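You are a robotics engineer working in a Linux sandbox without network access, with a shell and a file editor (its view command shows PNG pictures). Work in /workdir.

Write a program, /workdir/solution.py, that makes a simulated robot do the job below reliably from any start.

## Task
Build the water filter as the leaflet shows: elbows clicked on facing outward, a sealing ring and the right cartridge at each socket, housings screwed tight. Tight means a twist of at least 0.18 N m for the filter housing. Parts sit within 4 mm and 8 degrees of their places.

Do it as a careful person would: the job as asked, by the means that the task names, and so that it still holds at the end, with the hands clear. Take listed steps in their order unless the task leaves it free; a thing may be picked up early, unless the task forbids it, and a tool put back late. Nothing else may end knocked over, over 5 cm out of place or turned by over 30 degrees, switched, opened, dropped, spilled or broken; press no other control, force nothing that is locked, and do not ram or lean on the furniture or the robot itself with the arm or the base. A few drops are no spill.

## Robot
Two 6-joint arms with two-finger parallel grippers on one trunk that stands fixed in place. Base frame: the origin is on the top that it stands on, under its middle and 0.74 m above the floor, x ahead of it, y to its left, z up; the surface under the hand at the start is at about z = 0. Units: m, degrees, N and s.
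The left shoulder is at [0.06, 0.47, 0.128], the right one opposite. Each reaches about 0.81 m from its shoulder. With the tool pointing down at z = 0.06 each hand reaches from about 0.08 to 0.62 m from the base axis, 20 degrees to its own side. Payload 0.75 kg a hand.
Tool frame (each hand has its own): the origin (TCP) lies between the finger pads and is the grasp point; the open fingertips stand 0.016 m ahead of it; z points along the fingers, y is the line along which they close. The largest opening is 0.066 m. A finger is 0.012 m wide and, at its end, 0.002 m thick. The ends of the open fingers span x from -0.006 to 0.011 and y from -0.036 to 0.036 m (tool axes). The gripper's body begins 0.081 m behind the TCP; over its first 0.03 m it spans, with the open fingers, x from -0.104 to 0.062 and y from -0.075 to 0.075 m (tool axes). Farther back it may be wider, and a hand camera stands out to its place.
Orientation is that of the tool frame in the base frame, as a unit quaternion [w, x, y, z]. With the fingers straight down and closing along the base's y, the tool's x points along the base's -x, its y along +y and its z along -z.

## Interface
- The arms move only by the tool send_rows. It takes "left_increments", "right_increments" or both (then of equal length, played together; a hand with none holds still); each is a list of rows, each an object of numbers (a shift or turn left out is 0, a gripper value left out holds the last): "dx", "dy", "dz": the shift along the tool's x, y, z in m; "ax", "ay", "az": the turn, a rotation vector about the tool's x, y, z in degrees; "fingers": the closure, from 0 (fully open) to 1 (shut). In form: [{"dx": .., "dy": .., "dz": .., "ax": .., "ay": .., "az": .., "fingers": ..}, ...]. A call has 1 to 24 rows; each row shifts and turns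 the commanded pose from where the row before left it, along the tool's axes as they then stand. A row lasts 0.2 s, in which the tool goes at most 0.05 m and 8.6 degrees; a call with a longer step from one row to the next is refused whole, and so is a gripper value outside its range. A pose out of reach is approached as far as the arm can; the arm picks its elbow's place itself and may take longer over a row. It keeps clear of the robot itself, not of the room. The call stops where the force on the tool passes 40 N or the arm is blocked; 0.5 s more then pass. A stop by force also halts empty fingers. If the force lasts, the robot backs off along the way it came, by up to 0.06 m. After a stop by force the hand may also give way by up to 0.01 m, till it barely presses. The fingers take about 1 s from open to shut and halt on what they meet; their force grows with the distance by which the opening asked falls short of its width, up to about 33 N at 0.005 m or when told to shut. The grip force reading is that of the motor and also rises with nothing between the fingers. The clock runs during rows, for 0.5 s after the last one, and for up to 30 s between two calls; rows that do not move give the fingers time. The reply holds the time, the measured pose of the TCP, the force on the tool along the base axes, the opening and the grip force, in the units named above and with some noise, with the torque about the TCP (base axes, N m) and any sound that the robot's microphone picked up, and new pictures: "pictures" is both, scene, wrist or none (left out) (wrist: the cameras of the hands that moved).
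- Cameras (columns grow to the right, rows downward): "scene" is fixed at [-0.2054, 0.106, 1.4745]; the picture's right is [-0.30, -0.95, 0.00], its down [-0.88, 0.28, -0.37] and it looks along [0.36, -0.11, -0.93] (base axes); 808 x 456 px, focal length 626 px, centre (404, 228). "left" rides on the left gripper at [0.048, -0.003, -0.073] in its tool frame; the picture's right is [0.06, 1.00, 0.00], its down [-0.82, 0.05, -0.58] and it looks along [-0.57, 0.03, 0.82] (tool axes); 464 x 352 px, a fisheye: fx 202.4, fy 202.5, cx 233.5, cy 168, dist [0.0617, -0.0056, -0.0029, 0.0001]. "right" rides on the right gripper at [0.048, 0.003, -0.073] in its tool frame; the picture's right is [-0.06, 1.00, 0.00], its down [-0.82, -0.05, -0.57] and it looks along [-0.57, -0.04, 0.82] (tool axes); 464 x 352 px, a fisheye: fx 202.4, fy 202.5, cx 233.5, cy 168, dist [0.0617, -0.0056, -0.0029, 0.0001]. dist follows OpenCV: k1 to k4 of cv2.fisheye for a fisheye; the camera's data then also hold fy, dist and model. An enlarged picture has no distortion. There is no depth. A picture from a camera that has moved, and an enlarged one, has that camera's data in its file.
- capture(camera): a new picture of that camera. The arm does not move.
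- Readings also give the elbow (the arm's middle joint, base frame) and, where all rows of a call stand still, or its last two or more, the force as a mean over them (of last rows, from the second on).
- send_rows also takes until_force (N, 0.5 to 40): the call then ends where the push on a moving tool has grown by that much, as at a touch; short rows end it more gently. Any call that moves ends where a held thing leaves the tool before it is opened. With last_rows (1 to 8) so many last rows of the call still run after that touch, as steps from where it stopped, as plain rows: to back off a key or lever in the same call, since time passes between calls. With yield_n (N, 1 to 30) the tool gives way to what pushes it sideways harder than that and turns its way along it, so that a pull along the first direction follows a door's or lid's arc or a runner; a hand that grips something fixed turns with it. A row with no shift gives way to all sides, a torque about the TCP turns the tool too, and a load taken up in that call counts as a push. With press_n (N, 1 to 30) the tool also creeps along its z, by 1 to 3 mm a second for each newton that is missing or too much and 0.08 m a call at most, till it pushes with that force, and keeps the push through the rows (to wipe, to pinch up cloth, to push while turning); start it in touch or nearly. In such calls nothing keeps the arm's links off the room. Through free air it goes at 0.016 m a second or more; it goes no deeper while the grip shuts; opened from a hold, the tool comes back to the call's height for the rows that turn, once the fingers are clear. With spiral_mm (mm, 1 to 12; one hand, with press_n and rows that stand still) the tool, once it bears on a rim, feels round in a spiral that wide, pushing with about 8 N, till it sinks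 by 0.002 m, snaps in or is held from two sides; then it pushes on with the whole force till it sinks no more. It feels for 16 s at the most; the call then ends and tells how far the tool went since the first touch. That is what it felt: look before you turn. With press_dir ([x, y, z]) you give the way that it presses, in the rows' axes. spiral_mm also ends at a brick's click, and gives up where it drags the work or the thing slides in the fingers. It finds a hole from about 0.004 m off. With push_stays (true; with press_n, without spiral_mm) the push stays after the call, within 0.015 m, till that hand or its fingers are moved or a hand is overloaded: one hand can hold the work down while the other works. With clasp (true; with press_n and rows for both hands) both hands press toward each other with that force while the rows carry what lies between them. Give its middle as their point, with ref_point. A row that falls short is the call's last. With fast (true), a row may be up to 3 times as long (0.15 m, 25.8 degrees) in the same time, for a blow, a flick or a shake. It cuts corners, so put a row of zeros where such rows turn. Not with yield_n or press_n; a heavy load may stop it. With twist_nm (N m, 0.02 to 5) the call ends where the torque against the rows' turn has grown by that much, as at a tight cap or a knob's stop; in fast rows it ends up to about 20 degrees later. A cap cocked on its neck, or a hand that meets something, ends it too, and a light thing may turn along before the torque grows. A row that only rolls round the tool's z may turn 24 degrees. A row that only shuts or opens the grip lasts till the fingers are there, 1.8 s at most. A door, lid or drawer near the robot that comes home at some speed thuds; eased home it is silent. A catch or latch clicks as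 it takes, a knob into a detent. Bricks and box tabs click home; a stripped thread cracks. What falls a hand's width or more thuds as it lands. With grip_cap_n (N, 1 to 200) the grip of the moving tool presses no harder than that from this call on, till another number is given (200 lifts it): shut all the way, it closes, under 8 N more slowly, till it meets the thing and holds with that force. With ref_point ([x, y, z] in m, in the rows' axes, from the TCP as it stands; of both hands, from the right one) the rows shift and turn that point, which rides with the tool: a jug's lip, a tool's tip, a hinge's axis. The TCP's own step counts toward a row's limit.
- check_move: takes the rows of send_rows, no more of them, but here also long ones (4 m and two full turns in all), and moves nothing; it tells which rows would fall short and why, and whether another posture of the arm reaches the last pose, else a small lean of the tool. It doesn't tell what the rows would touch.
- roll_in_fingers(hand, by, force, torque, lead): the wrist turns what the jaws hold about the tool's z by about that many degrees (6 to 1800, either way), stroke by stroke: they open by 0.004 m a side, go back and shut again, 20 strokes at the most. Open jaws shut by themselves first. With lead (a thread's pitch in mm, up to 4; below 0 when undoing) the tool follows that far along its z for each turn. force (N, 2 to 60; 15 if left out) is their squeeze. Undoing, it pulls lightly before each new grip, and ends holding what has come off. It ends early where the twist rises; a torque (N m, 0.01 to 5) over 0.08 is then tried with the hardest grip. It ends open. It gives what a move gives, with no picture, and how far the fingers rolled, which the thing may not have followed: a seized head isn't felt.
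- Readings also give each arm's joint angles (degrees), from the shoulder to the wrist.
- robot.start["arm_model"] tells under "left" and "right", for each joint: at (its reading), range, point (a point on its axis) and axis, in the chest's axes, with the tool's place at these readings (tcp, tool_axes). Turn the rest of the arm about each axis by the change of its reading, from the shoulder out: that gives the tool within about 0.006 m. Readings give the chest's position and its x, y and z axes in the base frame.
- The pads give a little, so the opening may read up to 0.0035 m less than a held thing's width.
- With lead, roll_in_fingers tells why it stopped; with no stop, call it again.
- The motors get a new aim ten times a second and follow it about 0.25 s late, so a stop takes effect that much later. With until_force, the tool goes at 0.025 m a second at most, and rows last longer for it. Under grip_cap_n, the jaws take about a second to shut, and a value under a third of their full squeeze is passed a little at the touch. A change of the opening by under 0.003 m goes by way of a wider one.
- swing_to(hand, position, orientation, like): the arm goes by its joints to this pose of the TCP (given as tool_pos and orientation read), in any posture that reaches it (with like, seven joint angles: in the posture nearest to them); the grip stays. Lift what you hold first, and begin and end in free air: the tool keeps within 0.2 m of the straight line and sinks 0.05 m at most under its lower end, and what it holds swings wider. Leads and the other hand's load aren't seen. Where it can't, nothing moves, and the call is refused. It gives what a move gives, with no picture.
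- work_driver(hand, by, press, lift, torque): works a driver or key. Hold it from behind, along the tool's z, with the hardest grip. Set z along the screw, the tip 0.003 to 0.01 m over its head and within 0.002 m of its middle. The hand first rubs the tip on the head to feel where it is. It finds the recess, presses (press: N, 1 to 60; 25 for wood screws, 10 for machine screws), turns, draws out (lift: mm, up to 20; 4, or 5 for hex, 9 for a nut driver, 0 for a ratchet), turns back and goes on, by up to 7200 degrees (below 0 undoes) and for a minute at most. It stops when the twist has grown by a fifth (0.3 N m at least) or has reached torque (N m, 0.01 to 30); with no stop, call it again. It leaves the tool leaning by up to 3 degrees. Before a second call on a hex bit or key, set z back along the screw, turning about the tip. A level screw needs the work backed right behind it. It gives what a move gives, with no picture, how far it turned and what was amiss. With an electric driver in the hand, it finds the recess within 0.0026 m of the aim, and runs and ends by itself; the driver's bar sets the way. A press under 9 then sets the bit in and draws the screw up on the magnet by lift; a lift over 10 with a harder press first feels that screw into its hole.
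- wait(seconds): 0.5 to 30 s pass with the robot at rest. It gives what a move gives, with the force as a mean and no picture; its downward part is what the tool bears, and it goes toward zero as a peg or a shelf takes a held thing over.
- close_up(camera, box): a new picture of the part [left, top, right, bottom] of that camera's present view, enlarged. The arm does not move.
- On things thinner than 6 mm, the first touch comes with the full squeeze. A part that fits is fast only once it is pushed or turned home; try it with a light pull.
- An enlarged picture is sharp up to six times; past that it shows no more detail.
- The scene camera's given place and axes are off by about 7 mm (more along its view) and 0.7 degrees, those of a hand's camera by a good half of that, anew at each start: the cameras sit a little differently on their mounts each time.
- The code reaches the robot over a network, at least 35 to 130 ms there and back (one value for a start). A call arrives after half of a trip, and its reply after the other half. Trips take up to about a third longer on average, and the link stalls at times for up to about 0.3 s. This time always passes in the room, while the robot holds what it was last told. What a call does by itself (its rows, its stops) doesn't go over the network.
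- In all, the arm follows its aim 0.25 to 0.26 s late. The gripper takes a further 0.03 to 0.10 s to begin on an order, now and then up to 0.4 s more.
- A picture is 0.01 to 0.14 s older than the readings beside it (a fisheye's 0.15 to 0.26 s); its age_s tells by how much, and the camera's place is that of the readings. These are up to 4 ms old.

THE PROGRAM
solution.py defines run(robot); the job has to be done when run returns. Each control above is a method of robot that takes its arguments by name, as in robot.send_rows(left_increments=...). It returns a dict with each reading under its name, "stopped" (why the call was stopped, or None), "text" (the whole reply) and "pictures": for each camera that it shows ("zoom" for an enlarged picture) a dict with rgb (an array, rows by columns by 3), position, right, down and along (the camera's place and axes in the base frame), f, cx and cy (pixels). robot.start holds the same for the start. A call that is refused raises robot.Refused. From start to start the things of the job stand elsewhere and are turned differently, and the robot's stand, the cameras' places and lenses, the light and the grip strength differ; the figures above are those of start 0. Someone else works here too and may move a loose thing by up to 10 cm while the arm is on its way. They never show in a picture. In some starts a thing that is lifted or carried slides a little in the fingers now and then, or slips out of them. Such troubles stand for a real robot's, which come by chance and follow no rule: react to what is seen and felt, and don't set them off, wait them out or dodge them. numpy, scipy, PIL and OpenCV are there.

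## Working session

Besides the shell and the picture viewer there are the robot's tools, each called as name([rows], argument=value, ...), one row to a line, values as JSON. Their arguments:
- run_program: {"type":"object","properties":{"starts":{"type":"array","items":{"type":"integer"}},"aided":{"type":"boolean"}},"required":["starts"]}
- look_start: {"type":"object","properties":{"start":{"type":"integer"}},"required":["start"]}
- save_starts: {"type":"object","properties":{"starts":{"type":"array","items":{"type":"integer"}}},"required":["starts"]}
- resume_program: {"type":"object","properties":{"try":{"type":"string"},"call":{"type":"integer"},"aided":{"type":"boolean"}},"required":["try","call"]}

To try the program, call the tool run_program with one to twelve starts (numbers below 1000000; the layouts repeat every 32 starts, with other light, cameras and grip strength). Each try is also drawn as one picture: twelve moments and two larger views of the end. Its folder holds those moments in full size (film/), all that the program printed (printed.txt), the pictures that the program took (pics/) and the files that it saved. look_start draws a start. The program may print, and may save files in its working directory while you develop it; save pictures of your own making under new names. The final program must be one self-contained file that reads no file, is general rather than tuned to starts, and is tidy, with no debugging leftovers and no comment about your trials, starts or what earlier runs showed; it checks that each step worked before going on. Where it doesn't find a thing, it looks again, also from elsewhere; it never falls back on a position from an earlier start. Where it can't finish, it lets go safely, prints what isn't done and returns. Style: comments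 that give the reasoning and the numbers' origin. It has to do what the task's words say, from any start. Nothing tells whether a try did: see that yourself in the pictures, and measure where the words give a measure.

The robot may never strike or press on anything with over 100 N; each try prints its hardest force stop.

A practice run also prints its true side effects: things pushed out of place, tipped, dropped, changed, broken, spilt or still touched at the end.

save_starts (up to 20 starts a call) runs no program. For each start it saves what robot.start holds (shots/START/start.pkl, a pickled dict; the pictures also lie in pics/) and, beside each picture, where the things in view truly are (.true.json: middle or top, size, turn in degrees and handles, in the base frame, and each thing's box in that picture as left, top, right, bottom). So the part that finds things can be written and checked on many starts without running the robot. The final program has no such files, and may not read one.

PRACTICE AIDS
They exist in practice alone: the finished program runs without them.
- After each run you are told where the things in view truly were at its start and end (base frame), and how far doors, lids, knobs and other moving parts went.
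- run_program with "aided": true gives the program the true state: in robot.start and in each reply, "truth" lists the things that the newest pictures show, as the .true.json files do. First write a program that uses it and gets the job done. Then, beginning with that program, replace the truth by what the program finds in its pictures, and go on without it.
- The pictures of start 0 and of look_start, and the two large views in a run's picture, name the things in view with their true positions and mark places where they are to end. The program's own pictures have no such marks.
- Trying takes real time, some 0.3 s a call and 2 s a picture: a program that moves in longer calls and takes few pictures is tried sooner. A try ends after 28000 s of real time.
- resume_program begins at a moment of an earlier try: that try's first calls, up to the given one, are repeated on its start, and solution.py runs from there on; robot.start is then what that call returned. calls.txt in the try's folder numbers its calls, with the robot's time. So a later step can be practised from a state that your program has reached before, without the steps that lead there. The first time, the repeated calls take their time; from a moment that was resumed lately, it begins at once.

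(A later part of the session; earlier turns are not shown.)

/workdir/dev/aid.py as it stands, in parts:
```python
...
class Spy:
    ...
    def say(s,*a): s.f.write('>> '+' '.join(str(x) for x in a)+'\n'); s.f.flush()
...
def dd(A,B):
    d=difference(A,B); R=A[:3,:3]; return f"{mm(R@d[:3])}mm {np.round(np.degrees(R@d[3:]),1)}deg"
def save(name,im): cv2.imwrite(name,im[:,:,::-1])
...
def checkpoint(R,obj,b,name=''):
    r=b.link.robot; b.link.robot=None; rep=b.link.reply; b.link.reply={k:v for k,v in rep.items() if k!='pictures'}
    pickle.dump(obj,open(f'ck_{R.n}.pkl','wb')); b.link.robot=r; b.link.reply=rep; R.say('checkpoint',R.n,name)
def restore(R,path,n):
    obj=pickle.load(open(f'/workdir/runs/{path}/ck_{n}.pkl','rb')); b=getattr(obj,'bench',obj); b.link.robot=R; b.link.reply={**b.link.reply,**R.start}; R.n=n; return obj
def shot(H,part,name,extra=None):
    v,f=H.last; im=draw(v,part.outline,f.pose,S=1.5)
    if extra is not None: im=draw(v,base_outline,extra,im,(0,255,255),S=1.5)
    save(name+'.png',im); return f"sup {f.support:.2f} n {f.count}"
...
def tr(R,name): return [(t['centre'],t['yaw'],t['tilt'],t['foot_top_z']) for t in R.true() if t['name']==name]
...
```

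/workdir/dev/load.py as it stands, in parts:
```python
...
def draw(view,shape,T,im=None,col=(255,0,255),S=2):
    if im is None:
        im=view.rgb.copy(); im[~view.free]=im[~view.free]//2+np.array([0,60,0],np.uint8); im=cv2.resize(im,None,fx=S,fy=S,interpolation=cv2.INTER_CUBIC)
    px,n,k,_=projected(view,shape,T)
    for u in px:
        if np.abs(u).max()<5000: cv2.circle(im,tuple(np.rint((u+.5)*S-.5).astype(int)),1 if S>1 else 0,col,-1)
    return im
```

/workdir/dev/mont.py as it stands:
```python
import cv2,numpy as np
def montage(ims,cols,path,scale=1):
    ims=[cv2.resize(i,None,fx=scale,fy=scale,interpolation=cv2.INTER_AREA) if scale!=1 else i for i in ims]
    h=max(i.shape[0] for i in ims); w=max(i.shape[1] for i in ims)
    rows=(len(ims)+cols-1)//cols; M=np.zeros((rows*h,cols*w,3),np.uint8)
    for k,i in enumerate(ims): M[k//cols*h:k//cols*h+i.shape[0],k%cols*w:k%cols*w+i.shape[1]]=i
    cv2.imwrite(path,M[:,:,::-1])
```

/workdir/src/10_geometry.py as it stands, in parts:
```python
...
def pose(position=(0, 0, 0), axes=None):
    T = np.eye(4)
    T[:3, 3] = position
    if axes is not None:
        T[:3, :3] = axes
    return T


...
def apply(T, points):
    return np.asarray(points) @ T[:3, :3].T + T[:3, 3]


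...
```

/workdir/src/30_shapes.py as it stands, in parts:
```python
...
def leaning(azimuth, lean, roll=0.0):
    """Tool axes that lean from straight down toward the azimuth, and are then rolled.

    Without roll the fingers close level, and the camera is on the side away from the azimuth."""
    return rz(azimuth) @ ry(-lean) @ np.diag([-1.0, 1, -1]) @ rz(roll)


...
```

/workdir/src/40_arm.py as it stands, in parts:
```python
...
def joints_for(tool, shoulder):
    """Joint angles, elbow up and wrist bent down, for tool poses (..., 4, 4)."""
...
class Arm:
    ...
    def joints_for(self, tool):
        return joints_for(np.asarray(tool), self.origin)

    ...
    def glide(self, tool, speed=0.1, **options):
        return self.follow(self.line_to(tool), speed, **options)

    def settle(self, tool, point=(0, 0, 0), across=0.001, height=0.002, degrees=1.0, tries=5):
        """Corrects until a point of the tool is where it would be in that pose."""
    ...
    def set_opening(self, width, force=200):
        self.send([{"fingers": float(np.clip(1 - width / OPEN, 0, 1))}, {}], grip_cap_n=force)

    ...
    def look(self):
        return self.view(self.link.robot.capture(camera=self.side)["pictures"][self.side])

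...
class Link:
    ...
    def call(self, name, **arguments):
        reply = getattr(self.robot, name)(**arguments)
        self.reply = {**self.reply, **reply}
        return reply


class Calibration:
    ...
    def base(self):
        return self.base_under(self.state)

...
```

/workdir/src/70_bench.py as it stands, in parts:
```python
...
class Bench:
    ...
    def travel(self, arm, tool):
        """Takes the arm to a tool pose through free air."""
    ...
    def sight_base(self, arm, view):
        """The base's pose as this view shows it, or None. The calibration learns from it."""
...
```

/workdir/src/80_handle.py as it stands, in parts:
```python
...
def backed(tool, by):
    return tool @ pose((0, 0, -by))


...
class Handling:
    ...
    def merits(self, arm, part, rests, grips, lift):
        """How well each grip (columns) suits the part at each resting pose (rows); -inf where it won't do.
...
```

```bash
cd /workdir; cat src/40_arm.py
```

```text
# ---------------------------------------------------------------------------
# The arms: kinematics, the error of their readings, and moving them.
# ---------------------------------------------------------------------------

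SIDES = ("left", "right")
# Link sizes and joint ranges are those of robot.start["arm_model"]. The six moving
# joints are counted the same way in both arms: the left arm reads three of them negated.
UPPER_ARM, FOREARM, HAND = np.array([0.06, 0.0, 0.3]), 0.3, 0.2
JOINT_SIGNS = {"left": np.array([-1, 1, 1, -1, 1, -1]), "right": np.ones(6)}
JOINT_AXES = (2, 1, 1, 2, 1, 2)
# Kept inside the ranges by what the readings may be off, and clear of the two
# singular postures: the straight elbow (11 degrees) and the straight wrist (0).
LOWEST = np.array([-120.0, -80, 23, -140, 14, -168])
HIGHEST = np.array([120.0, 66, 165, 140, 121, 168])
# A joint sticks until its aim is ahead of it by these degrees, and these more for each N m
# that it bears: nine tenths of what small steps to and fro measure, so as not to overshoot.
STICTION, STICTION_BY_LOAD = np.array([0.16, 0.22, 0.28, 0.14, 0.21, 0.12]), np.array([0, 0.08, 0, 0, 0, 0])


class Trouble(Exception):
    """A step did not work out."""


def spins(axis, degrees):
    c, s = np.cos(np.radians(degrees)), np.sin(np.radians(degrees))
    R = np.zeros(np.shape(degrees) + (3, 3))
    i, j = (axis + 1) % 3, (axis + 2) % 3
    R[..., axis, axis], R[..., i, i], R[..., j, j], R[..., j, i], R[..., i, j] = 1, c, c, s, -s
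    return R


def links(q, shoulder):
    """Elbow, wrist, tool pose and joint axes for joint angles (..., 6)."""
    R, frames = np.eye(3), []
    for k, axis in enumerate(JOINT_AXES):
        R = R @ spins(axis, q[..., k])
        frames.append(R)
    elbow = shoulder + frames[1] @ UPPER_ARM
    wrist = elbow + FOREARM * frames[2][..., 2]
    tool = np.zeros(q.shape[:-1] + (4, 4))
    tool[..., :3, :3], tool[..., :3, 3], tool[..., 3, 3] = R, wrist + HAND * R[..., 2], 1
    return elbow, wrist, tool, np.stack([F[..., axis] for F, axis in zip(frames, JOINT_AXES)], -2)


def joints_for(tool, shoulder):
    """Joint angles, elbow up and wrist bent down, for tool poses (..., 4, 4)."""
    R = tool[..., :3, :3]
    wrist = tool[..., :3, 3] - HAND * R[..., 2] - shoulder
    out = np.hypot(wrist[..., 0], wrist[..., 1])
    upper, crank = np.linalg.norm(UPPER_ARM), math.atan2(UPPER_ARM[0], UPPER_ARM[2])
    bend = np.arccos(np.clip((out ** 2 + wrist[..., 2] ** 2 - upper ** 2 - FOREARM ** 2) / (2 * upper * FOREARM), -1, 1))
    lean = np.arctan2(out, wrist[..., 2]) - np.arctan2(FOREARM * np.sin(bend), upper + FOREARM * np.cos(bend))
    first = np.degrees([np.arctan2(wrist[..., 1], wrist[..., 0]), lean - crank, bend + crank])
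    M = np.swapaxes(spins(2, first[0]) @ spins(1, first[1] + first[2]), -1, -2) @ R
    last = np.degrees([np.arctan2(M[..., 1, 2], M[..., 0, 2]), np.arccos(np.clip(M[..., 2, 2], -1, 1)),
                       np.arctan2(M[..., 2, 1], -M[..., 2, 0])])
    return np.moveaxis(np.concatenate([first, last]), 0, -1)


def in_range(q):
    return np.all((q >= LOWEST) & (q <= HIGHEST), -1)


def quaternion_pose(position, wxyz):
    return pose(position, Rotation.from_quat(np.roll(wxyz, -1)).as_matrix())


class Arm:
    """One arm. Its poses are the true ones, as far as the calibration knows them."""

    # The readings' error: each joint's offset (degrees), each joint's sag (degrees for
    # each N m of weight it bears), the camera's place on its mount (m, rad) and a shift
    # of the whole arm (m). These are their standard deviations before any picture.
    OFFSET, SAG, MOUNT, SHIFT = slice(0, 6), slice(6, 12), slice(12, 18), slice(18, 21)
    ERROR_SPREAD = np.r_[1, 1, 1.5, 2.5, 2.5, 4, 0.01, 0.15, 0.4, 1, 1, 1, [0.004] * 3, [0.006] * 3, [0.0015] * 3]

    def __init__(self, link, side):
        self.link, self.side = link, side
        start = link.reply
        self.shoulder = np.add(start["chest position"], start["arm_model"][side]["point"][1])
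        self.nominal_mount = inv(self.read_pose) @ View(start["pictures"][side]).read_pose
        self.error = np.zeros(len(self.ERROR_SPREAD))
        self.heading = np.zeros(6)
        self.holding = None
        self.in_hand = None

    def reading(self, name):
        return np.array(self.link.reply[f"{self.side}_{name}"])

    @property
    def read_pose(self):
        return quaternion_pose(self.reading("tool_pos"), self.reading("orientation"))

    @property
    def read_joints(self):
        return np.delete(self.reading("joint angles"), 2) * JOINT_SIGNS[self.side]

    @property
    def width(self):
        return float(self.reading("grip_width"))

    def weight_on(self, q):
        """The torque of gravity on each joint. Rough masses do, since the sag's size is fitted."""
        elbow, wrist, tool, axes = links(q, self.shoulder)
        masses = ((0.8, 1, (self.shoulder + elbow) / 2), (0.7, 2, (elbow + wrist) / 2),
                  (0.8, 5, apply(tool, [-0.01, 0, -0.11])))
        pivots = np.array([self.shoulder, self.shoulder, elbow, wrist, wrist, wrist])
        return sum((np.arange(6) <= last) * (np.cross(at - pivots, -9.81 * mass * Z) * axes).sum(1)
                   for mass, last, at in masses)

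    def joint_error(self, q, error):
        return error[self.OFFSET] + error[self.SAG] * self.weight_on(q)

    def tool_under(self, error):
        q = self.read_joints
        read, true = links(np.array([q, q + self.joint_error(q, error)]), self.shoulder)[2]
        return shifted(true @ inv(read) @ self.read_pose, error[self.SHIFT])

    def mount_under(self, error):
        return nudge(self.nominal_mount, error[self.MOUNT])

    @property
    def tool(self):
        return self.tool_under(self.error)

    @property
    def camera(self):
        return self.tool @ self.mount_under(self.error)

    @property
    def origin(self):
        return self.shoulder + self.error[self.SHIFT]

    def joints_for(self, tool):
        return joints_for(np.asarray(tool), self.origin)

    @property
    def joints(self):
        """The true joint angles now."""
        q = self.read_joints
        q = q + self.joint_error(q, self.error)
        finer = self.joints_for(self.tool)
        return finer if np.abs(finer - q).max() < 3 else q

    def send(self, rows, **options):
        return self.link.call("send_rows", **{f"{self.side}_increments": rows}, **options)

    def rows_along(self, path):
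        """Rows that take the tool through these joint angles, leading each joint by its stiction."""
        aims, turned_at = [], self.joints
        for q in [turned_at, *path]:
            moves = np.abs(q - turned_at) > 0.08
            self.heading = np.where(moves, np.sign(q - turned_at), self.heading)
            turned_at = np.where(moves, q, turned_at)
            lead = self.heading * (STICTION + STICTION_BY_LOAD * np.abs(self.weight_on(q)))
            aims.append(q + lead - self.joint_error(q, self.error))
        tools, rows = links(np.array(aims), self.shoulder)[2], []
        for a, b in zip(tools, tools[1:]):
            step = difference(a, b)
            parts = int(max(np.linalg.norm(step[:3]) / 0.049, np.linalg.norm(step[3:]) / 0.148)) + 1
            for k in range(parts):
                shift = Rotation.from_rotvec(-step[3:] * k / parts).apply(step[:3]) / parts
                values = np.r_[shift, np.degrees(step[3:]) / parts]
                rows.append(dict(zip(("dx", "dy", "dz", "ax", "ay", "az"), values.tolist())))
        return rows

    def paced(self, corners, speed):
        """Joint angles, one set for each row, along straight joint paths with a gentle start and end."""
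        corners = np.vstack([self.joints, corners])
        fine = np.vstack([corners[:1]] + [np.linspace(a, b, 2 + int(np.abs(b - a).max()))[1:]
                                          for a, b in zip(corners, corners[1:])])
        tools = links(fine, self.origin)[2]
        way = np.linalg.norm(np.diff(tools[:, :3, 3], axis=0), axis=1)
        swing = np.linalg.norm(np.diff(tools[:, :3, :3], axis=0), axis=(1, 2)) / math.sqrt(2)
        # A row lasts 0.2 s and may turn the tool 8.6 degrees (0.15 rad).
        cost = np.r_[0, np.cumsum(np.maximum(way / (0.2 * speed), swing / 0.13) + 1e-9)]
        n = int(cost[-1] + min(2, 3 * cost[-1])) + 1
        pace = np.minimum(1, np.minimum(np.arange(1, n + 1), np.arange(n, 0, -1)) / 3)
        at = np.cumsum(pace) / pace.sum() * cost[-1]
        return np.array([np.interp(at, cost, column) for column in fine.T]).T

    def follow(self, corners, speed=0.2, **options):
        """Moves through the joint angles; tells why the robot stopped short, if it did."""
        rows = self.rows_along(self.paced(corners, speed)) + [{}]
        for first in range(0, len(rows), 24):
            stopped = self.send(rows[first:first + 24], **options)["stopped"]
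            if stopped:
                return stopped
        return None

    def line_to(self, tool):
        """Joint angles along the straight line to a tool pose."""
        start = self.tool
        step = difference(start, tool)
        n = 1 + int(max(np.linalg.norm(step[:3]) / 0.005, np.linalg.norm(step[3:]) / 0.05))
        path = np.vstack([self.joints, self.joints_for([nudge(start, step * k / n) for k in range(1, n + 1)])])
        path = np.unwrap(path, period=360, axis=0)
        if np.abs(np.diff(path, axis=0)).max() > 25:
            raise Trouble("the arm cannot go straight there")
        return path[1:]

    def glide(self, tool, speed=0.1, **options):
        return self.follow(self.line_to(tool), speed, **options)

    def settle(self, tool, point=(0, 0, 0), across=0.001, height=0.002, degrees=1.0, tries=5):
        """Corrects until a point of the tool is where it would be in that pose."""
        for attempt in range(tries + 1):
            miss = apply(self.tool, point) - apply(tool, point)
            if np.hypot(*miss[:2]) < across and abs(miss[2]) < height and gap(self.tool, tool)[1] < degrees:
                return True
            if attempt < tries:
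                self.glide(tool)
        return False

    def press(self, newtons, rows, **options):
        """Pushes straight down for so many rows."""
        down = -self.read_pose[2, :3]
        return self.send([{}] * rows, press_n=newtons, press_dir=down.tolist(), **options)

    def set_opening(self, width, force=200):
        self.send([{"fingers": float(np.clip(1 - width / OPEN, 0, 1))}, {}], grip_cap_n=force)

    def view(self, picture):
        view = View(picture, self.camera)
        view.hide([apply(self.tool, solid) for solid in gripper_solids(self.width)], int(view.focal[0] / 80))
        return view

    def look(self):
        return self.view(self.link.robot.capture(camera=self.side)["pictures"][self.side])

    def look_closely(self, points, margin):
        """An enlarged picture that takes in the points and a margin (m) round them."""
        wide = self.link.lenses[self.side]
        wide.pose = self.camera
        points = np.atleast_2d(points)
        pixels = np.clip(wide.pixels(points), 0, wide.size)
        border = margin * wide.focal[0] / np.linalg.norm(points - wide.eye, axis=1).min()
        low = np.clip(pixels.min(0) - border, 0, wide.size - 24)
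        high = np.clip(pixels.max(0) + border, low + 24, wide.size)
        reply = self.link.robot.close_up(camera=self.side, box=np.r_[low, high].astype(int).tolist())
        return self.view(reply["pictures"]["zoom"])


class Link:
    """The robot and its newest readings."""

    def __init__(self, robot):
        self.robot, self.reply = robot, robot.start
        self.lenses = {side: View(robot.start["pictures"][side]) for side in SIDES}

    def call(self, name, **arguments):
        reply = getattr(self.robot, name)(**arguments)
        self.reply = {**self.reply, **reply}
        return reply


class Calibration:
    """A Kalman filter for the errors of both arms and the place of the base on the table."""

    # What the error model leaves over, at the tool.
    UNEXPLAINED = spread(0.0008, 0.25)

    def __init__(self, arms):
        self.arms, n = list(arms), len(Arm.ERROR_SPREAD)
        self.span = {arm: slice(3 + k * n, 3 + (k + 1) * n) for k, arm in enumerate(self.arms)}
        self.state = np.zeros(3 + 2 * n)
        self.covariance = np.diag(np.r_[1, 1, 1, Arm.ERROR_SPREAD, Arm.ERROR_SPREAD] ** 2)

    def base_under(self, state):
        return pose((state[0], state[1], 0), rz(state[2]))

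    @property
    def base(self):
        return self.base_under(self.state)

    def loosen_base(self, shift, degrees):
        self.covariance[:3, :3] += np.diag([shift, shift, degrees]) ** 2

    def reset_base(self, T):
        self.state[:3] = T[0, 3], T[1, 3], heading(T[:3, 0])
        self.covariance[:3], self.covariance[:, :3] = 0, 0
        self.loosen_base(0.03, 8)

    def camera_under(self, arm, state):
        error = state[self.span[arm]]
        return arm.tool_under(error) @ arm.mount_under(error)

    def slopes(self, arm, predict):
        here, slopes = predict(self.state), np.zeros((6, len(self.state)))
        for k in np.r_[0:3, self.span[arm]]:
            slopes[:, k] = difference(here, predict(self.state + 1e-4 * (np.arange(len(self.state)) == k))) / 1e-4
        return slopes

    def learn(self, arm, predict, seen, noise):
        """Takes in one pose that a camera saw; refuses it if it lies over five deviations off."""
        slopes, miss = self.slopes(arm, predict), difference(predict(self.state), seen)
        weight = np.linalg.inv(slopes @ self.covariance @ slopes.T + noise)
        if miss @ weight @ miss > 45:
            return False
        gain = self.covariance @ slopes.T @ weight
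        self.state = self.state + gain @ miss
        self.covariance = self.covariance - gain @ slopes @ self.covariance
        self.covariance = (self.covariance + self.covariance.T) / 2
        for each in self.arms:
            each.error = self.state[self.span[each]]
        return True

    def base_in_camera(self, arm):
        return lambda state: inv(self.camera_under(arm, state)) @ self.base_under(state)

    def base_spread(self, arm):
        """How far the base may appear from where it is expected, for the arm as it stands."""
        slopes = self.slopes(arm, self.base_in_camera(arm))
        return slopes @ self.covariance @ slopes.T + spread_about(self.base, self.UNEXPLAINED, arm.tool)

    def learn_base(self, arm, view, found):
        noise = np.linalg.inv(found.information + np.eye(6)) + spread_about(found.pose, self.UNEXPLAINED, arm.tool)
        return self.learn(arm, self.base_in_camera(arm), inv(view.pose) @ found.pose, noise)

    def learn_mount(self, arm, picture):
        """Finds the camera's place on the hand from the open, empty fingers in its picture."""
        def tool_in_camera(state):
            return inv(arm.mount_under(state[self.span[arm]]))

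        view, outline = View(picture, arm.camera), fingers_outline(arm.width)
        # Only the step from the nearly black fingers counts, not steps among lighter things.
        view.log = np.minimum(view.log, np.float32(math.log(120)))
        loose = spread_about(arm.tool, spread(0.004, 0.4), view.pose)
        found = fit([view], outline, search(view, outline, arm.tool, loose), 4 * loose, arm.tool)
        if found.support < 0.9:
            return False
        noise = np.linalg.inv(found.information + np.eye(6)) + spread(0.0002, 0.1)
        return self.learn(arm, tool_in_camera, inv(view.pose) @ found.pose, noise)
```

```bash
cd /workdir; cat src/50_room.py src/60_find.py src/70_bench.py src/80_handle.py
```

```text
# ---------------------------------------------------------------------------
# What is in the way, and paths round it.
# ---------------------------------------------------------------------------

# The table top that the robot is bolted to; walls rise from its far and right edges.
TABLE_X, TABLE_Y = (-0.05, 0.74), (-0.645, 0.55)
# No part is taller than a housing on a board or on its socket.
TALLEST = 0.17


def grid(x, y, z):
    return box(*(np.linspace(*axis) for axis in (x, y, z)))


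def balls(points, radius):
    return np.c_[points, np.broadcast_to(radius, len(points))]


# The hand behind its fingers as balls (x, y, z, radius) in the tool frame, each with some
# 6 mm to spare: the rail, the fisheye, the bracket opposite it, and the wrist.
HAND_BALLS = np.vstack([
    balls(grid((-0.024, 0.012, 3), (-0.064, 0.064, 8), (-0.09, -0.09, 1)), 0.021),
    balls(grid((0.03, 0.051, 2), (0, 0, 1), (-0.079, -0.079, 1)), 0.02),
    balls(grid((-0.098, -0.098, 1), (-0.014, 0.014, 3), (-0.11, -0.098, 2)), 0.021),
    balls(grid((-0.075, -0.05, 2), (-0.012, 0.012, 2), (-0.118, -0.118, 1)), 0.025),
    balls(grid((-0.005, -0.005, 1), (0, 0, 1), (-0.2, -0.125, 4)), 0.046)])


def hand_balls(width):
    """The whole hand; the fingers have next to nothing to spare at their tips, more farther back."""
    rows = []
    for z, x_low, x_high, inner, outer, radius in (
            (0.0155, 0.0, 0.0075, 0.001, 0.001, 0.001), (0.008, -0.002, 0.009, 0.0015, 0.003, 0.0015),
            (0.0, -0.004, 0.01, 0.0025, 0.006, 0.0025), (-0.01, -0.006, 0.011, 0.004, 0.009, 0.004),
            (-0.022, -0.01, 0.014, 0.006, 0.014, 0.006), (-0.04, -0.02, 0.021, 0.009, 0.022, 0.009),
            (-0.06, -0.016, 0.018, 0.013, 0.02, 0.012)):
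        y = width / 2 + np.array([inner, outer])
        rows.append(balls(box(np.linspace(x_low, x_high, 3), np.r_[y, -y], (z,)), radius))
    return np.vstack(rows + [HAND_BALLS])


class Block:
    """A box, or with one half size less a cylinder about z, centred on its pose."""

    def __init__(self, T, *half):
        self.into, self.centre, self.half = inv(T), T[:3, 3], np.array(half)
        self.reach = np.linalg.norm(half)

    def distance(self, points):
        p = apply(self.into, points)
        if len(self.half) == 2:
            p = np.stack([np.hypot(p[..., 0], p[..., 1]), p[..., 2]], -1)
        beyond = np.abs(p) - self.half
        return np.linalg.norm(np.maximum(beyond, 0), axis=-1) + np.minimum(beyond.max(-1), 0)


def rod(a, b, radius):
    return Block(pose((a + b) / 2, frame(b - a)), radius, np.linalg.norm(b - a) / 2 + radius / 2)


def part_blocks(part, T):
    return [Block(T @ middle, radius, half) for middle, radius, half in part.cylinders()]


def base_blocks(T):
    blocks = [Block(T @ pose((0, 0, SLAB[2] / 2)), *SLAB / 2)]
    blocks += [Block(T @ pose((*c, SOCKET_TOP / 2)), SOCKET_RADIUS, SOCKET_TOP / 2) for c in SOCKETS]
    return blocks + [Block(T @ pose((*c, STEM_TOP / 2)), STEM_RADIUS, STEM_TOP / 2) for c in STEMS]


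def leaflet_block(T):
    lean = frame(LEAFLET_TOP)
    middle = LEAFLET_TOP / 2 + 0.045 * lean[:, 1]
    return Block(T @ pose(middle, lean), LEAFLET_HALF_WIDTH + 0.005, 0.05, np.linalg.norm(LEAFLET_TOP) / 2 + 0.005)


def segment_distance(points, a, b):
    along = b - a
    share = np.clip(((points - a) * along).sum(-1, keepdims=True) / (along * along).sum(-1, keepdims=True), 0, 1)
    return np.linalg.norm(points - a - share * along, axis=-1)


class Space:
    """The room as one arm meets it, with its fingers at a given opening and perhaps a load."""

    def __init__(self, arm, blocks, width, load=None):
        self.arm, self.blocks = arm, blocks
        self.balls = hand_balls(width)
        if load is not None:
            self.balls = np.vstack([self.balls, balls(load, 0.002)])

    def clearance(self, q):
        """Least gap to anything, for each set of joint angles (n, 6); -1 outside the joints' ranges."""
        q = np.atleast_2d(q)
        result, valid = np.full(len(q), -1.0), np.flatnonzero(in_range(q))
        for first in range(0, len(valid), 200):
            some = valid[first:first + 200]
            result[some] = self._clearance(q[some])
        return result

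    def _clearance(self, q):
        shoulder = self.arm.origin
        elbow, wrist, tool, _ = links(q, shoulder)
        hand = np.einsum("nij,kj->nki", tool[:, :3, :3], self.balls[:, :3]) + tool[:, None, :3, 3]
        limb = elbow[:, None] + np.linspace(0, 1, 7)[:, None] * (wrist - elbow)[:, None]
        points = np.concatenate([hand, limb], 1)
        radii = np.r_[self.balls[:, 3], 0.075, 0.07, 0.05, 0.05, 0.05, 0.05, 0.05]
        walls = np.minimum(TABLE_X[1] - points[..., 0], points[..., 1] - TABLE_Y[0])
        least = (np.minimum(points[..., 2], walls - 0.01) - radii).min(1)
        for block in self.blocks:
            near = np.linalg.norm(points - block.centre, axis=-1) - radii < block.reach + 0.04
            which, ball = np.nonzero(near)
            np.minimum.at(least, which, block.distance(points[near]) - radii[ball])
        # The hand against its own arm; the balls next to the wrist belong there.
        far = np.linalg.norm(self.balls[:, :3] + HAND * Z, axis=1) > 0.085
        for a, b, radius in ((shoulder, elbow[:, None], 0.05), (elbow[:, None], wrist[:, None], 0.026),
                             (shoulder * [1, 1, 0], shoulder * [1, 1, 0.3], 0.11)):
            own = segment_distance(hand[:, far], a, b) - radius - self.balls[far, 3]
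            least = np.minimum(least, own.min(1) + 0.01)
        return np.minimum(least, 0.04)

    def clearance_at(self, tools):
        return self.clearance(self.arm.joints_for(tools))

    def passable(self, corners, margin=0.02):
        """Whether a joint path keeps the margin, bar what its two ends themselves lack."""
        path = np.vstack([np.linspace(a, b, 2 + int(np.abs(b - a).max() / 1.5)) for a, b in zip(corners, corners[1:])])
        gaps = self._clearance(path)
        way = np.r_[0, np.cumsum(np.linalg.norm(np.diff(links(path, self.arm.origin)[2][:, :3, 3], axis=0), axis=1))]
        needed = np.minimum(margin, np.minimum(gaps[0] + 0.15 * way, gaps[-1] + 0.15 * (way[-1] - way)) - 0.002)
        return bool(np.all(gaps >= needed))

    def route(self, goal):
        """Corners of a free joint path to the goal: the shortest of those that rise and draw back at its ends."""
        start, ways_out = self.arm.joints, []
        for end in (start, goal):
            tool = links(end, self.arm.origin)[2]
            inward = unit((self.arm.origin - tool[:3, 3]) * [1, 1, 0])
            moves = [up * Z + back * inward for up in (0.03, 0.07, 0.12, 0.18, 0.25) for back in (0, 0.05, 0.12)]
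            raised = self.arm.joints_for([shifted(tool, move) for move in moves])
            # Tipping the whole arm back at the shoulder raises the hand in any posture.
            tipped = [end - [0, a, b, 0, -c, 0] for a, b, c in ((12, 0, 6), (25, 0, 15), (35, -10, 20), (25, 20, 35))]
            options = np.vstack([raised, np.clip(tipped, LOWEST, HIGHEST)])
            options = options[(self.clearance(options) > 0.02) & (np.abs(options - end).max(1) < 100)]
            ways_out.append([[]] + [[q] for q in options])
        paths = [np.array([start, *a, *b, goal]) for a in ways_out[0] for b in ways_out[1]]
        paths.sort(key=lambda path: np.linalg.norm(np.diff(path, axis=0) * [1, 1, 0.7, 0.3, 0.4, 0.2], axis=1).sum())
        for path in paths:
            if self.passable(path):
                return path[1:]
        raise Trouble("no free path")
# ---------------------------------------------------------------------------
# Finding things.
# ---------------------------------------------------------------------------

def plan_view(view, z, step):
    """The level z of the table as if seen from above: log colours, validity, and each cell's place."""
    xs, ys = np.arange(*TABLE_X, step), np.arange(*TABLE_Y, step)
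    places = np.stack([*np.meshgrid(xs, ys, indexing="ij"), np.full((len(xs), len(ys)), z)], -1)
    pixels = view.pixels(places)
    steep = unit(places - view.eye)[..., 2] < -0.35
    return view.sample(view.log, pixels), view.shows(pixels) & steep, places


def spot_base(view):
    """Likely poses of the base, best first: where its dark sockets and labels show on a light slab."""
    step = 0.003
    colours, valid, places = plan_view(view, 0.035, step)
    light = colours.mean(-1)
    # Dark spots smaller than 4.5 cm stand out from a closing of that size.
    dark = np.clip(cv2.morphologyEx(light, cv2.MORPH_CLOSE, np.ones((15, 15))) - light, 0, 0.4) * valid
    cells = (np.indices((101, 101)).transpose(1, 2, 0) - 50) * step
    best = []
    for yaw in range(0, 360, 5):
        p = cells @ rz(yaw)[:2, :2]
        spots = sum(np.linalg.norm(p - c, axis=-1) < SOCKET_BORE for c in SOCKETS)
        spots = spots + sum(np.all(np.abs(p - [c[0], LABEL_Y]) < LABEL_HALF, -1) for c in SOCKETS[1:])
        rest = np.all(np.abs(p) < SLAB[:2] / 2, -1) & (spots == 0)
        score = cv2.filter2D(dark.astype(np.float32), -1, (spots / spots.sum() - 1.5 * rest / rest.sum()).astype(np.float32))
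        at = np.unravel_index(score.argmax(), score.shape)
        best.append((score[at], pose(places[at] * [1, 1, 0], rz(yaw))))
    poses = []
    for _, T in sorted(best, key=lambda entry: -entry[0]):
        if all(gap(T, other)[0] > 0.03 or gap(T, other)[1] > 20 for other in poses):
            poses.append(T)
    return poses[:3]
# ---------------------------------------------------------------------------
# The workbench: what is known to stand on it, and looking it over.
# ---------------------------------------------------------------------------

class Bench:
    def __init__(self, robot):
        self.link = Link(robot)
        self.arms = [Arm(self.link, side) for side in SIDES]
        self.calibration = Calibration(self.arms)
        self.elbows = [Elbow("blue elbow", "blue"), Elbow("green elbow", "green")]
        self.rings = [Ring("sealing ring", "red") for _ in SOCKETS]
        self.cartridges = [Cartridge("sediment cartridge", "white"), Cartridge("carbon cartridge", "black"),
                           Cartridge("membrane cartridge", "blue")]
        self.housings = [Housing("filter housing", "white") for _ in SOCKETS]
        self.parts = self.elbows + self.rings + self.cartridges + self.housings
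        self.boards, self.leaflet = [], None
        self.base_found = self.surveyed = False

    @property
    def base(self):
        return self.calibration.base

    def other(self, arm):
        return self.arms[1 - self.arms.index(arm)]

    def standing(self, but=()):
        """The found parts that are in no hand."""
        held = [arm.holding for arm in self.arms]
        return [part for part in self.parts if part.pose is not None and part not in held and part not in but]

    def blocks(self, arm, but=(), other_arm=True):
        # The mast between the arms.
        blocks = [Block(pose((0, 0, 0.4)), 0.06, 0.4)]
        if other_arm:
            other = self.other(arm)
            elbow, wrist, tool, _ = links(other.joints, other.origin)
            blocks += [rod(other.origin, elbow, 0.07), rod(elbow, wrist, 0.06), rod(wrist, tool[:3, 3], 0.11)]
        if self.leaflet is not None:
            blocks.append(leaflet_block(self.leaflet))
        else:
            # Until it is found, the leaflet may be anywhere at the back of the table.
            blocks.append(Block(pose((0.65, 0, 0)), 0.17, 0.45, LEAFLET_TOP[2] + 0.01))
        if not self.surveyed:
            return blocks + [Block(pose((0.4, 0, 0)), 0.3, 0.7, TALLEST - 0.02)]
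        blocks += base_blocks(self.base)
        blocks += [Block(T @ pose((0, 0, BOARD[2] / 2)), *BOARD / 2) for T in self.boards]
        for part in self.standing(but):
            blocks += part_blocks(part, part.pose)
        return blocks

    def space(self, arm, but=()):
        load = None if arm.holding is None else apply(arm.in_hand, arm.holding.skin())
        return Space(arm, self.blocks(arm, but), arm.width, load)

    def travel(self, arm, tool):
        """Takes the arm to a tool pose through free air."""
        goal = arm.joints_for(tool)
        if not in_range(goal):
            raise Trouble("out of reach")
        stopped = arm.follow(self.space(arm).route(goal))
        distance, degrees = gap(arm.tool, tool)
        if distance > 0.03 or degrees > 8:
            raise Trouble(f"the {arm.side} arm fell short by {distance:.3f} m ({stopped})")

    def rest_pose(self, arm):
        """High up near the shoulder, clear of the other arm and of the parts."""
        side = np.sign(arm.shoulder[1])
        return pose(arm.shoulder * [1, 1, 0] + [0.2, -0.06 * side, 0.3], leaning(-17 * side, 15))

    def rest(self, arm):
        if gap(arm.tool, self.rest_pose(arm))[0] > 0.03:
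            self.travel(arm, self.rest_pose(arm))

    def viewpoints(self, arm, target, distances, leans, swings, rolls):
        """Free tool poses that show the target in the upper part of the picture, above the fingers."""
        azimuth, poses = heading(target - arm.origin), []
        sight = unit([-0.2, 0, 1])
        for distance, lean, swing, roll in itertools.product(distances, leans, swings, rolls):
            axes = leaning(azimuth + swing, lean, roll)
            poses.append(pose(target - axes @ (distance * sight + arm.nominal_mount[:3, 3]), axes))
        poses = np.array(poses)
        return poses[self.space(arm).clearance_at(poses) > 0.02]

    def occluders(self, but=()):
        solids = [apply(part.pose, solid) for part in self.standing(but) for solid in part.solids()]
        for arm in self.arms:
            if arm.holding is not None and arm.holding not in but:
                solids += [apply(arm.tool @ arm.in_hand, solid) for solid in arm.holding.solids()]
        return solids

    def sight_base(self, arm, view):
        """The base's pose as this view shows it, or None. The calibration learns from it."""
        view = copy.copy(view)
        view.hide(self.occluders())
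        expected, covariance = self.base, self.calibration.base_spread(arm)
        loose = 4 * covariance + spread(0.002, 0.5)
        for start in (expected, None):
            start = search(view, base_outline, expected, loose) if start is None else start
            found = fit([view], base_outline, start, 4 * loose, expected)
            if found.support > 0.8 and found.count > 50:
                local = fit([view], base_outline, found.pose, covariance, expected, reaches=(2, 2))
                if self.calibration.learn_base(arm, view, found):
                    # The same pose relative to the camera, whose own pose has just been corrected.
                    return arm.camera @ inv(view.pose) @ local.pose
        return None

    def find_base(self, arm):
        """Looks for the base afresh over the middle of the table."""
        for target in ((0.27, -0.03, 0), (0.25, 0.1, 0), (0.25, -0.16, 0), (0.4, -0.03, 0), (0.15, -0.03, 0)):
            poses = self.viewpoints(arm, np.array(target), (0.4, 0.35), (10, 20, 30), (0, 20, -20), (0, 30, -30))
            if not len(poses):
                continue
            self.travel(arm, poses[0])
            view = arm.look()
            for guess in spot_base(view):
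                self.calibration.reset_base(guess)
                if self.sight_base(arm, view) is not None:
                    self.base_found = True
                    return
        raise Trouble("the filter base was not found")

    def calibrate(self, arm, count=7):
        """Views the base from postures as unlike each other as may be."""
        for _ in range(3):
            self.calibration.learn_mount(arm, self.link.robot.capture(camera=arm.side)["pictures"][arm.side])
        if not self.base_found:
            self.find_base(arm)
        poses = self.viewpoints(arm, self.base[:3, 3], (0.27, 0.35), (-15, 0, 15, 30, 45), (-50, -25, 0, 25, 50),
                                (-90, -45, 0, 45, 90))
        postures, chosen = arm.joints_for(poses) * [1, 1, 1, 1.5, 1.5, 0.5], []
        for _ in range(count):
            apart = np.linalg.norm(postures[:, None] - postures[chosen or [0]], axis=-1).min(1)
            chosen.append(int(apart.argmax()))
        sightings = 0
        for k in sorted(chosen, key=lambda k: postures[k, 5]):
            self.travel(arm, poses[k])
            sightings += self.sight_base(arm, arm.look()) is not None
        return sightings
# ---------------------------------------------------------------------------
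# Choosing grips, picking up and putting down.
# ---------------------------------------------------------------------------

# The hand comes to a part, and leaves it, along the fingers from this far back.
STAND_OFF = 0.055


def backed(tool, by):
    return tool @ pose((0, 0, -by))


def usable_grips(part):
    """The part's grips that keep the body of the hand off it."""
    blocks = part_blocks(part, np.eye(4))
    return np.array([T for T in part.grips()
                     if all((block.distance(apply(T, HAND_BALLS[:, :3])) > HAND_BALLS[:, 3]).all() for block in blocks)])


class Handling:
    def __init__(self, bench):
        self.bench = bench

    def merits(self, arm, part, rests, grips, lift):
        """How well each grip (columns) suits the part at each resting pose (rows); -inf where it won't do.

        The hand must get there and away with open fingers, and be able to rise by lift."""
        tools = (rests[:, None] @ grips).reshape(-1, 4, 4)
        space = Space(arm, self.bench.blocks(arm, [part], other_arm=False), part.opening)
        lean, slant = np.degrees(np.arccos(-tools[:, 2, 2])), np.degrees(np.arcsin(tools[:, 2, 1]))
        # The tool's x points up where the camera is above the hand; below it, it sees more of the work.
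        merit = -(lean / 50) ** 2 - (slant / 15) ** 2 - np.clip(tools[:, 2, 0], 0, 1)
        alive = np.flatnonzero((lean < 85) & (np.abs(slant) < 25))
        worst, home = np.full(len(tools), np.inf), arm.joints_for(tools)
        for back, up in ((0, 0), (0, lift), (STAND_OFF, 0), (0.02, 0), (0, lift / 2)):
            q = arm.joints_for(pose((0, 0, up)) @ backed(tools[alive], back))
            gaps = np.where(np.abs(q - home[alive]).max(1) < 60, space.clearance(q), -1)
            slack = np.minimum(q - LOWEST, HIGHEST - q).min(1)
            worst[alive] = np.minimum(worst[alive], np.minimum(gaps / 0.012, 1) + np.minimum(slack / 15, 1))
            alive = alive[gaps > 0.0002]
        result = np.full(len(tools), -np.inf)
        result[alive] = merit[alive] + worst[alive]
        return result.reshape(len(rests), len(grips))

    def best_transfer(self, part, goal, lift):
        """(merit, arm, tool pose) of the best single move of the part to the goal."""
        grips, rests, options = usable_grips(part), part.likenesses(part.pose), []
        for arm in self.bench.arms:
            taking = self.merits(arm, part, rests, grips, 0.04)
            total = taking + self.merits(arm, part, goal @ part.spins, grips, lift).max(0)
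            r, g = np.unravel_index(total.argmax(), total.shape)
            options.append((total[r, g], arm, rests[r], grips[g]))
        return max(options, key=lambda option: option[0])

    def see(self, arm, part, shift):
        """Fits a resting part anew in an enlarged picture; whether it was found within about shift."""
        view = arm.look_closely(apply(part.pose, part.skin()), 0.006 + 2 * shift)
        view.hide(self.bench.occluders([part]))
        loose = spread(shift, (1.5, 1.5, 4))
        for start in (part.pose, None):
            start = search(view, part.outline, part.pose, loose) if start is None else start
            found = fit([view], part.outline, start, loose, part.pose)
            if found.support > 0.8:
                break
        self.last = view, found
        if found.support < 0.7:
            return False
        part.pose = found.pose
        return True

    def see_held(self, arm, view=None):
        """Fits the held part's pose in the hand; whether it was found."""
        part, expected = arm.holding, arm.tool @ arm.in_hand
        view = arm.look_closely(apply(expected, part.skin()), 0.008) if view is None else view
        # The fingers fix it across their faces, but it may slide along them, swing, and roll between them.
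        loose = spread_about(expected, spread((0.004, 0.001, 0.004), (1.5, 6, 2)), arm.tool) + spread(0, (0, 0, 8))
        fits = [fit([view], part.outline, start, loose, expected)
                for start in (expected, search(view, part.outline, expected, loose))]
        found = max(fits, key=lambda each: each.support)
        self.last = view, found
        if found.support < 0.7:
            return False
        arm.in_hand = inv(arm.tool) @ found.pose
        return True

    def pick(self, arm, part, grip_pose):
        bench = self.bench
        bench.rest(bench.other(arm))
        arm.set_opening(part.opening)
        bench.travel(arm, backed(part.pose @ grip_pose, STAND_OFF))
        if not self.see(arm, part, 0.005):
            raise Trouble(f"the {part.name} is not where it was")
        arm.glide(backed(part.pose @ grip_pose, 0.025))
        arm.settle(backed(part.pose @ grip_pose, 0.025), across=0.0015)
        if not self.see(arm, part, 0.002):
            raise Trouble(f"the {part.name} is not where it was")
        tool = part.pose @ grip_pose
        arm.glide(tool, 0.05)
        arm.settle(tool, across=0.0012, height=0.0015, tries=3)
        before = arm.tool
        arm.set_opening(0)
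        in_hand = inv(before) @ part.pose
        arm.holding, arm.in_hand = part, shifted(in_hand, -Y * apply(in_hand, grip_pose[:3, 3])[1])
        arm.glide(shifted(tool, 0.04 * Z), 0.06)
        return self.see_held(arm)

    def let_go(self, arm):
        part = arm.holding
        part.pose = arm.tool @ arm.in_hand
        arm.set_opening(part.opening)
        arm.holding = arm.in_hand = None
        arm.glide(backed(arm.tool, STAND_OFF), 0.08)

    def best_tool(self, arm, goal, lift):
        """The best tool pose that puts the held part at the goal."""
        rests = goal @ arm.holding.spins
        merits = self.merits(arm, arm.holding, rests, inv(arm.in_hand)[None], lift)[:, 0]
        if merits.max() == -np.inf:
            raise Trouble("the part sits badly in the hand")
        return rests[merits.argmax()]
```

```bash
cd /workdir; cat dev/load.py dev/aid.py dev/s.sh dev/m.py; cat solution.py
```

```text
import glob,sys,pickle,json,os
sys.path[:0]=['/workdir/tmp','/workdir/dev']
for f in sorted(glob.glob('/workdir/src/*.py')): exec(compile(open(f).read(),f,'exec'))
from mont import montage
def draw(view,shape,T,im=None,col=(255,0,255),S=2):
    if im is None:
        im=view.rgb.copy(); im[~view.free]=im[~view.free]//2+np.array([0,60,0],np.uint8); im=cv2.resize(im,None,fx=S,fy=S,interpolation=cv2.INTER_CUBIC)
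    px,n,k,_=projected(view,shape,T)
    for u in px:
        if np.abs(u).max()<5000: cv2.circle(im,tuple(np.rint((u+.5)*S-.5).astype(int)),1 if S>1 else 0,col,-1)
    return im
# development helpers: logging robot, truth seeding
from load import *
import time, traceback, load
np.set_printoptions(suppress=True,linewidth=200)
class Spy:
    """logs every call; saves pictures with the believed state"""
    def __init__(s,robot): s.r=robot; s.start=robot.start; s.Refused=robot.Refused; s.n=0; s.truth={}; s.take(robot.start); s.f=open('spy.txt','w'); s.t=0
    def take(s,r):
        if r.get('truth'): s.last=r['truth']
    def __getattr__(s,name):
        def f(**k):
            r=getattr(s.r,name)(**k); s.n+=1; s.take(r); s.t=r.get('t',s.t)
            d={a:(len(b) if 'increments' in a else b) for a,b in k.items()}
            extra=[l for l in r['text'].split('\n') if not l.startswith(('left_','right_','chest','t:','left joints','right joints','truth')) and 'times; it has' not in l]
            side='left' if 'left_increments' in k or k.get('hand')=='left' else 'right'
            s.f.write(f"#{s.n} t={s.t} {name} {d} {r.get(side+'_tool_pos','')} F{r.get(side+'_contact_force','')} M{r.get(side+'_moment','')} w={r.get(side+'_grip_width','')} {' | '.join(extra)[:400]}\n"); s.f.flush()
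            return r
        return f
    def say(s,*a): s.f.write('>> '+' '.join(str(x) for x in a)+'\n'); s.f.flush()
    def true(s):
        s.capture(camera='scene'); return s.last
def true_pose(t,part):
    c=np.array(t['centre']); R=rz(t['yaw']+(180 if part.name=='blue elbow' else 0))
    if t['tilt']==0: return pose(c-R@[.0075 if part.kind=='elbow' else 0,0,part.height/2],R)
    return None
def seed(bench,truth):
    used=set()
    for t in truth:
        if 'board' in t['name']: bench.boards.append(pose([*t['centre'][:2],0],rz(t['yaw'])))
        if t['name']=='leaflet': bench.leaflet=pose([*t['centre'][:2],0],rz(t['yaw']))@pose((0,-.096,0))
        for p in bench.parts:
            if p.name==t['name'] and id(p) not in used: used.add(id(p)); p.pose=true_pose(t,p); p.truth=t; break
    bench.surveyed=True
def mm(v): return np.round(np.asarray(v)*1000,1)
def dd(A,B):
    d=difference(A,B); R=A[:3,:3]; return f"{mm(R@d[:3])}mm {np.round(np.degrees(R@d[3:]),1)}deg"
def save(name,im): cv2.imwrite(name,im[:,:,::-1])
def guard(fn):
    def run(robot):
        spy=Spy(robot)
        try: fn(spy)
        except Exception: spy.say(traceback.format_exc()); print(traceback.format_exc()[-600:])
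    return run
def checkpoint(R,obj,b,name=''):
    r=b.link.robot; b.link.robot=None; rep=b.link.reply; b.link.reply={k:v for k,v in rep.items() if k!='pictures'}
    pickle.dump(obj,open(f'ck_{R.n}.pkl','wb')); b.link.robot=r; b.link.reply=rep; R.say('checkpoint',R.n,name)
def restore(R,path,n):
    obj=pickle.load(open(f'/workdir/runs/{path}/ck_{n}.pkl','rb')); b=getattr(obj,'bench',obj); b.link.robot=R; b.link.reply={**b.link.reply,**R.start}; R.n=n; return obj
def shot(H,part,name,extra=None):
    v,f=H.last; im=draw(v,part.outline,f.pose,S=1.5)
    if extra is not None: im=draw(v,base_outline,extra,im,(0,255,255),S=1.5)
    save(name+'.png',im); return f"sup {f.support:.2f} n {f.count}"
def setup(R):
    b=Bench(R)
    for a in b.arms: b.rest(a)
    for a in b.arms:
        n=b.calibrate(a); b.rest(a); R.say(a.side,n,np.round(a.error[:12],2),mm(a.error[12:]),b.calibration.state[:3])
    seed(b,R.true()); H=Handling(b); checkpoint(R,H,b,'calibrated'); return H
def tr(R,name): return [(t['centre'],t['yaw'],t['tilt'],t['foot_top_z']) for t in R.true() if t['name']==name]
def probe(R,H,part,seat,entry,stop,tag,lift=None):
    b=H.bench; lift=entry+.012
    m,a,rest,g=H.best_transfer(part,b.base@seat,lift); R.say(part.name,m,a.side,'lean',angle(g[:3,2],-Z))
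    if m==-np.inf: return None
    part.pose=rest
    ok=H.pick(a,part,g); R.say('picked',ok,a.width,shot(H,part,tag+'0'),dd(inv(g),a.in_hand))
    goal=H.best_tool(a,b.base@seat,lift); seat=inv(b.base)@goal
    b.travel(a,shifted(goal,lift*Z)@inv(a.in_hand)); v=a.look(); B=b.sight_base(a,v)
    if B is None: R.say('no base'); B=b.base
    R.say('base',dd(b.base,B)); old=a.in_hand; H.see_held(a); R.say(shot(H,part,tag+'1',B),dd(old,a.in_hand))
    def st(up): R.say(f'{up*1000:.0f} foot',dd(B@seat,a.tool@a.in_hand))
    ups=[entry+.009,entry+.006,entry+.003,entry+.001,entry-.002,entry-.005]
    while ups[-1]>stop+.001: ups.append(max(stop,ups[-1]-(.004 if ups[-1]<.035 else .025)))
    miss=0
    for k,up in enumerate(ups):
        a.glide(shifted(B@seat,up*Z)@inv(a.in_hand),.03); st(up)
        miss=(a.tool@a.in_hand)[2,3]-(B@seat)[2,3]-up
        if miss>.003 and k>1: break
        if part.kind=='housing' and .02<up<.036 and not hasattr(part,'again'):
            part.again=1; v=a.look(); B2=b.sight_base(a,v); B=B if B2 is None else B2;  old=a.in_hand; H.see_held(a); R.say(B2 is None,shot(H,part,tag+'1b',B),dd(old,a.in_hand))
    old=a.in_hand; H.see_held(a); R.say(shot(H,part,tag+'2',B),dd(old,a.in_hand)); st(up)
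    if miss>.002: a.glide(shifted(a.tool,miss*Z))
    H.let_go(a); R.say(H.see(a,part,.003),shot(H,part,tag+'3'),dd(B@seat,part.pose)); b.rest(a)
    R.say('truth',tr(R,part.name)); checkpoint(R,H,b,tag)
#!/bin/bash
# compact spy log: notes, with force and sounds of the call before
awk '/^#/{l=$0; sub(/^#[0-9]+ t=[0-9.]+ /,"",l); if(match(l,/F\[[^]]*\]/)) f=substr(l,RSTART,RLENGTH); if(match(l,/w=[0-9.]+ .+/)){x=substr(l,RSTART,RLENGTH); print "   " $1, $3, x}; next} {if($0~/foot/) print $0, f; else print}' "$@" | cut -c1-${W:-260}
import sys,cv2,glob
from mont import montage
cols=int(sys.argv[1]); scale=float(sys.argv[2]); fs=[f for a in sys.argv[3:] for f in sorted(glob.glob(a))]
print(fs); montage([cv2.imread(f)[:,:,::-1] for f in fs],cols,'/workdir/tmp/a.png',scale)
import sys; sys.path.insert(0,'/workdir/dev')
from aid import *
@guard
def run(R):
    H=restore(R,*(('013_start3',76) if R.start['t']<113 else ('014_start21',79))); b=H.bench
    a,part,seat,B=H.cur; a.glide(shifted(a.tool,.005*Z)); H.let_go(a); R.say(H.see(a,part,.003),dd(B@seat,part.pose)); b.rest(a)
    for k in (1,):
        probe(R,H,b.rings[k],pose((*SOCKETS[k],.033)),.014,-.002,'r')
        probe(R,H,b.cartridges[k],pose((*SOCKETS[k],.030)),.024,-.005,'c')
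        probe(R,H,b.housings[k],pose((*SOCKETS[k],.043)),.092,-.005,'h')
```

```bash
cd /workdir; cat > solution.py <<'EOF'
import sys; sys.path.insert(0,'/workdir/dev')
from aid import *
@guard
def run(R):
    H=restore(R,'016_start21',173); b=H.bench
    part=b.housings[1]; part.pose=b.base@pose((*SOCKETS[1],.043))
    g=pose((0,0,.113),leaning(0,0))[None]
    opts=[]
    for a in b.arms:
        rests=part.pose@part.spins
        m=H.merits(a,part,rests,g,.03)[:,0]
        q=a.joints_for(rests@g[0]); m=m-np.abs(q[:,5])/200
        opts.append((m.max(),a,rests[m.argmax()]))
        R.say(a.side,np.round(m,1))
    m,a,rest=max(opts,key=lambda o:o[0]); part.pose=rest
    a.set_opening(OPEN)
    b.travel(a,backed(rest@g[0],.05)); v=a.look(); B=b.sight_base(a,v); R.say(B is None); save('v0.png',draw(v,base_outline,b.base if B is None else B))
    R.say(H.see(a,part,.003),shot(H,part,'s0'),dd(rest,part.pose))
    goal=pose(apply(part.pose,[0,0,.113]),(rest@g[0])[:3,:3])
    a.glide(goal,.05); a.settle(goal); R.say(dd(goal,a.tool),a.joints)
    R.say(H.see(a,part,.003),shot(H,part,'s1'),dd(rest,part.pose))
    H.cur=a,part,goal; checkpoint(R,H,b,'at cap')
    R.say(tr(R,'filter housing'),tr(R,'filter base'))
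    for k in range(3):
        r=b.link.call('roll_in_fingers',hand=a.side,by=360,force=15,torque=.25,lead=3)
        R.say(r['text']); R.say(dd(goal,a.tool),a.joints)
        R.say(tr(R,'filter housing'),tr(R,'filter base'))
        R.capture(camera=a.side)
EOF
grep -n "" runs/016_start21/calls.txt | tail -5; cat shots/21/pics/*scene*.true.json | head -50
```

```text
169:169 250.5 s send_rows
170:170 252.6 s send_rows
171:171 252.7 s close_up
172:172 256.7 s send_rows
173:173 256.8 s capture
{"time_s": 0.0, "things": [{"name": "filter base", "centre": [0.286, 0.008, 0.027], "size": [0.27, 0.13, 0.054], "yaw": 6.0, "tilt": 0, "foot_top_z": [0.0, 0.054], "box": [324, 166, 398, 309]}, {"name": "sealing ring", "centre": [0.248, 0.348, 0.023], "size": [0.057, 0.057, 0.005], "yaw": 88.0, "tilt": 0, "foot_top_z": [0.02, 0.025], "box": [165, 232, 196, 262]}, {"name": "sediment cartridge", "centre": [0.354, 0.262, 0.065], "size": [0.032, 0.03, 0.105], "yaw": 88.0, "tilt": 0, "foot_top_z": [0.012, 0.117], "box": [219, 173, 241, 204]}, {"name": "sealing ring", "centre": [0.244, 0.266, 0.023], "size": [0.057, 0.057, 0.005], "yaw": 88.0, "tilt": 0, "foot_top_z": [0.02, 0.025], "box": [208, 236, 238, 266]}, {"name": "carbon cartridge", "centre": [0.425, 0.179, 0.065], "size": [0.032, 0.03, 0.105], "yaw": 113.0, "tilt": 0, "foot_top_z": [0.012, 0.117], "box": [258, 138, 287, 171]}, {"name": "sealing ring", "centre": [0.241, 0.184, 0.023], "size": [0.057, 0.057, 0.005], "yaw": 88.0, "tilt": 0, "foot_top_z": [0.02, 0.025], "box": [251, 240, 281, 270]}, {"name": "membrane cartridge", "centre": [0.358, 0.384, 0.065], "size": [0.032, 0.03, 0.105], "yaw": 161.0, "tilt": 0, "foot_top_z": [0.012, 0.117]}, {"name": "filter housing", "centre": [0.476, -0.299, 0.075], "size": [0.056, 0.056, 0.125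], "yaw": -88.0, "tilt": 0, "foot_top_z": [0.012, 0.137], "box": [507, 114, 549, 164]}, {"name": "filter housing", "centre": [0.354, -0.379, 0.075], "size": [0.056, 0.056, 0.125], "yaw": 94.0, "tilt": 0, "foot_top_z": [0.012, 0.137], "box": [547, 181, 595, 226]}, {"name": "filter housing", "centre": [0.445, -0.504, 0.063], "size": [0.056, 0.056, 0.125], "yaw": -98.0, "tilt": 0, "foot_top_z": [0.0, 0.125], "box": [608, 138, 662, 186]}, {"name": "blue elbow", "centre": [0.313, -0.313, 0.028], "size": [0.034, 0.019, 0.031], "yaw": -41.0, "tilt": 0, "foot_top_z": [0.012, 0.043], "box": [522, 221, 538, 235]}, {"name": "green elbow", "centre": [0.271, -0.398, 0.028], "size": [0.034, 0.019, 0.031], "yaw": 133.0, "tilt": 0, "foot_top_z": [0.012, 0.043], "box": [566, 245, 583, 261]}, {"name": "ribbed board", "centre": [0.314, 0.264, 0.014], "size": [0.25, 0.25, 0.028], "yaw": -92.0, "tilt": 0, "foot_top_z": [0.0, 0.028], "box": [156, 157, 302, 286]}, {"name": "leaflet", "centre": [0.622, -0.043, 0.133], "size": [0.42, 0.193, 0.265], "yaw": -89.0, "tilt": 0, "foot_top_z": [0.0, 0.265], "box": [272, 0, 519, 125]}, {"name": "peg board", "centre": [0.366, -0.348, 0.012], "size": [0.25, 0.25, 0.024], "yaw": -87.0, "tilt": 0, "foot_top_z": [0.0, 0.024], "box": [479, 145, 613, 270]}]}
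```

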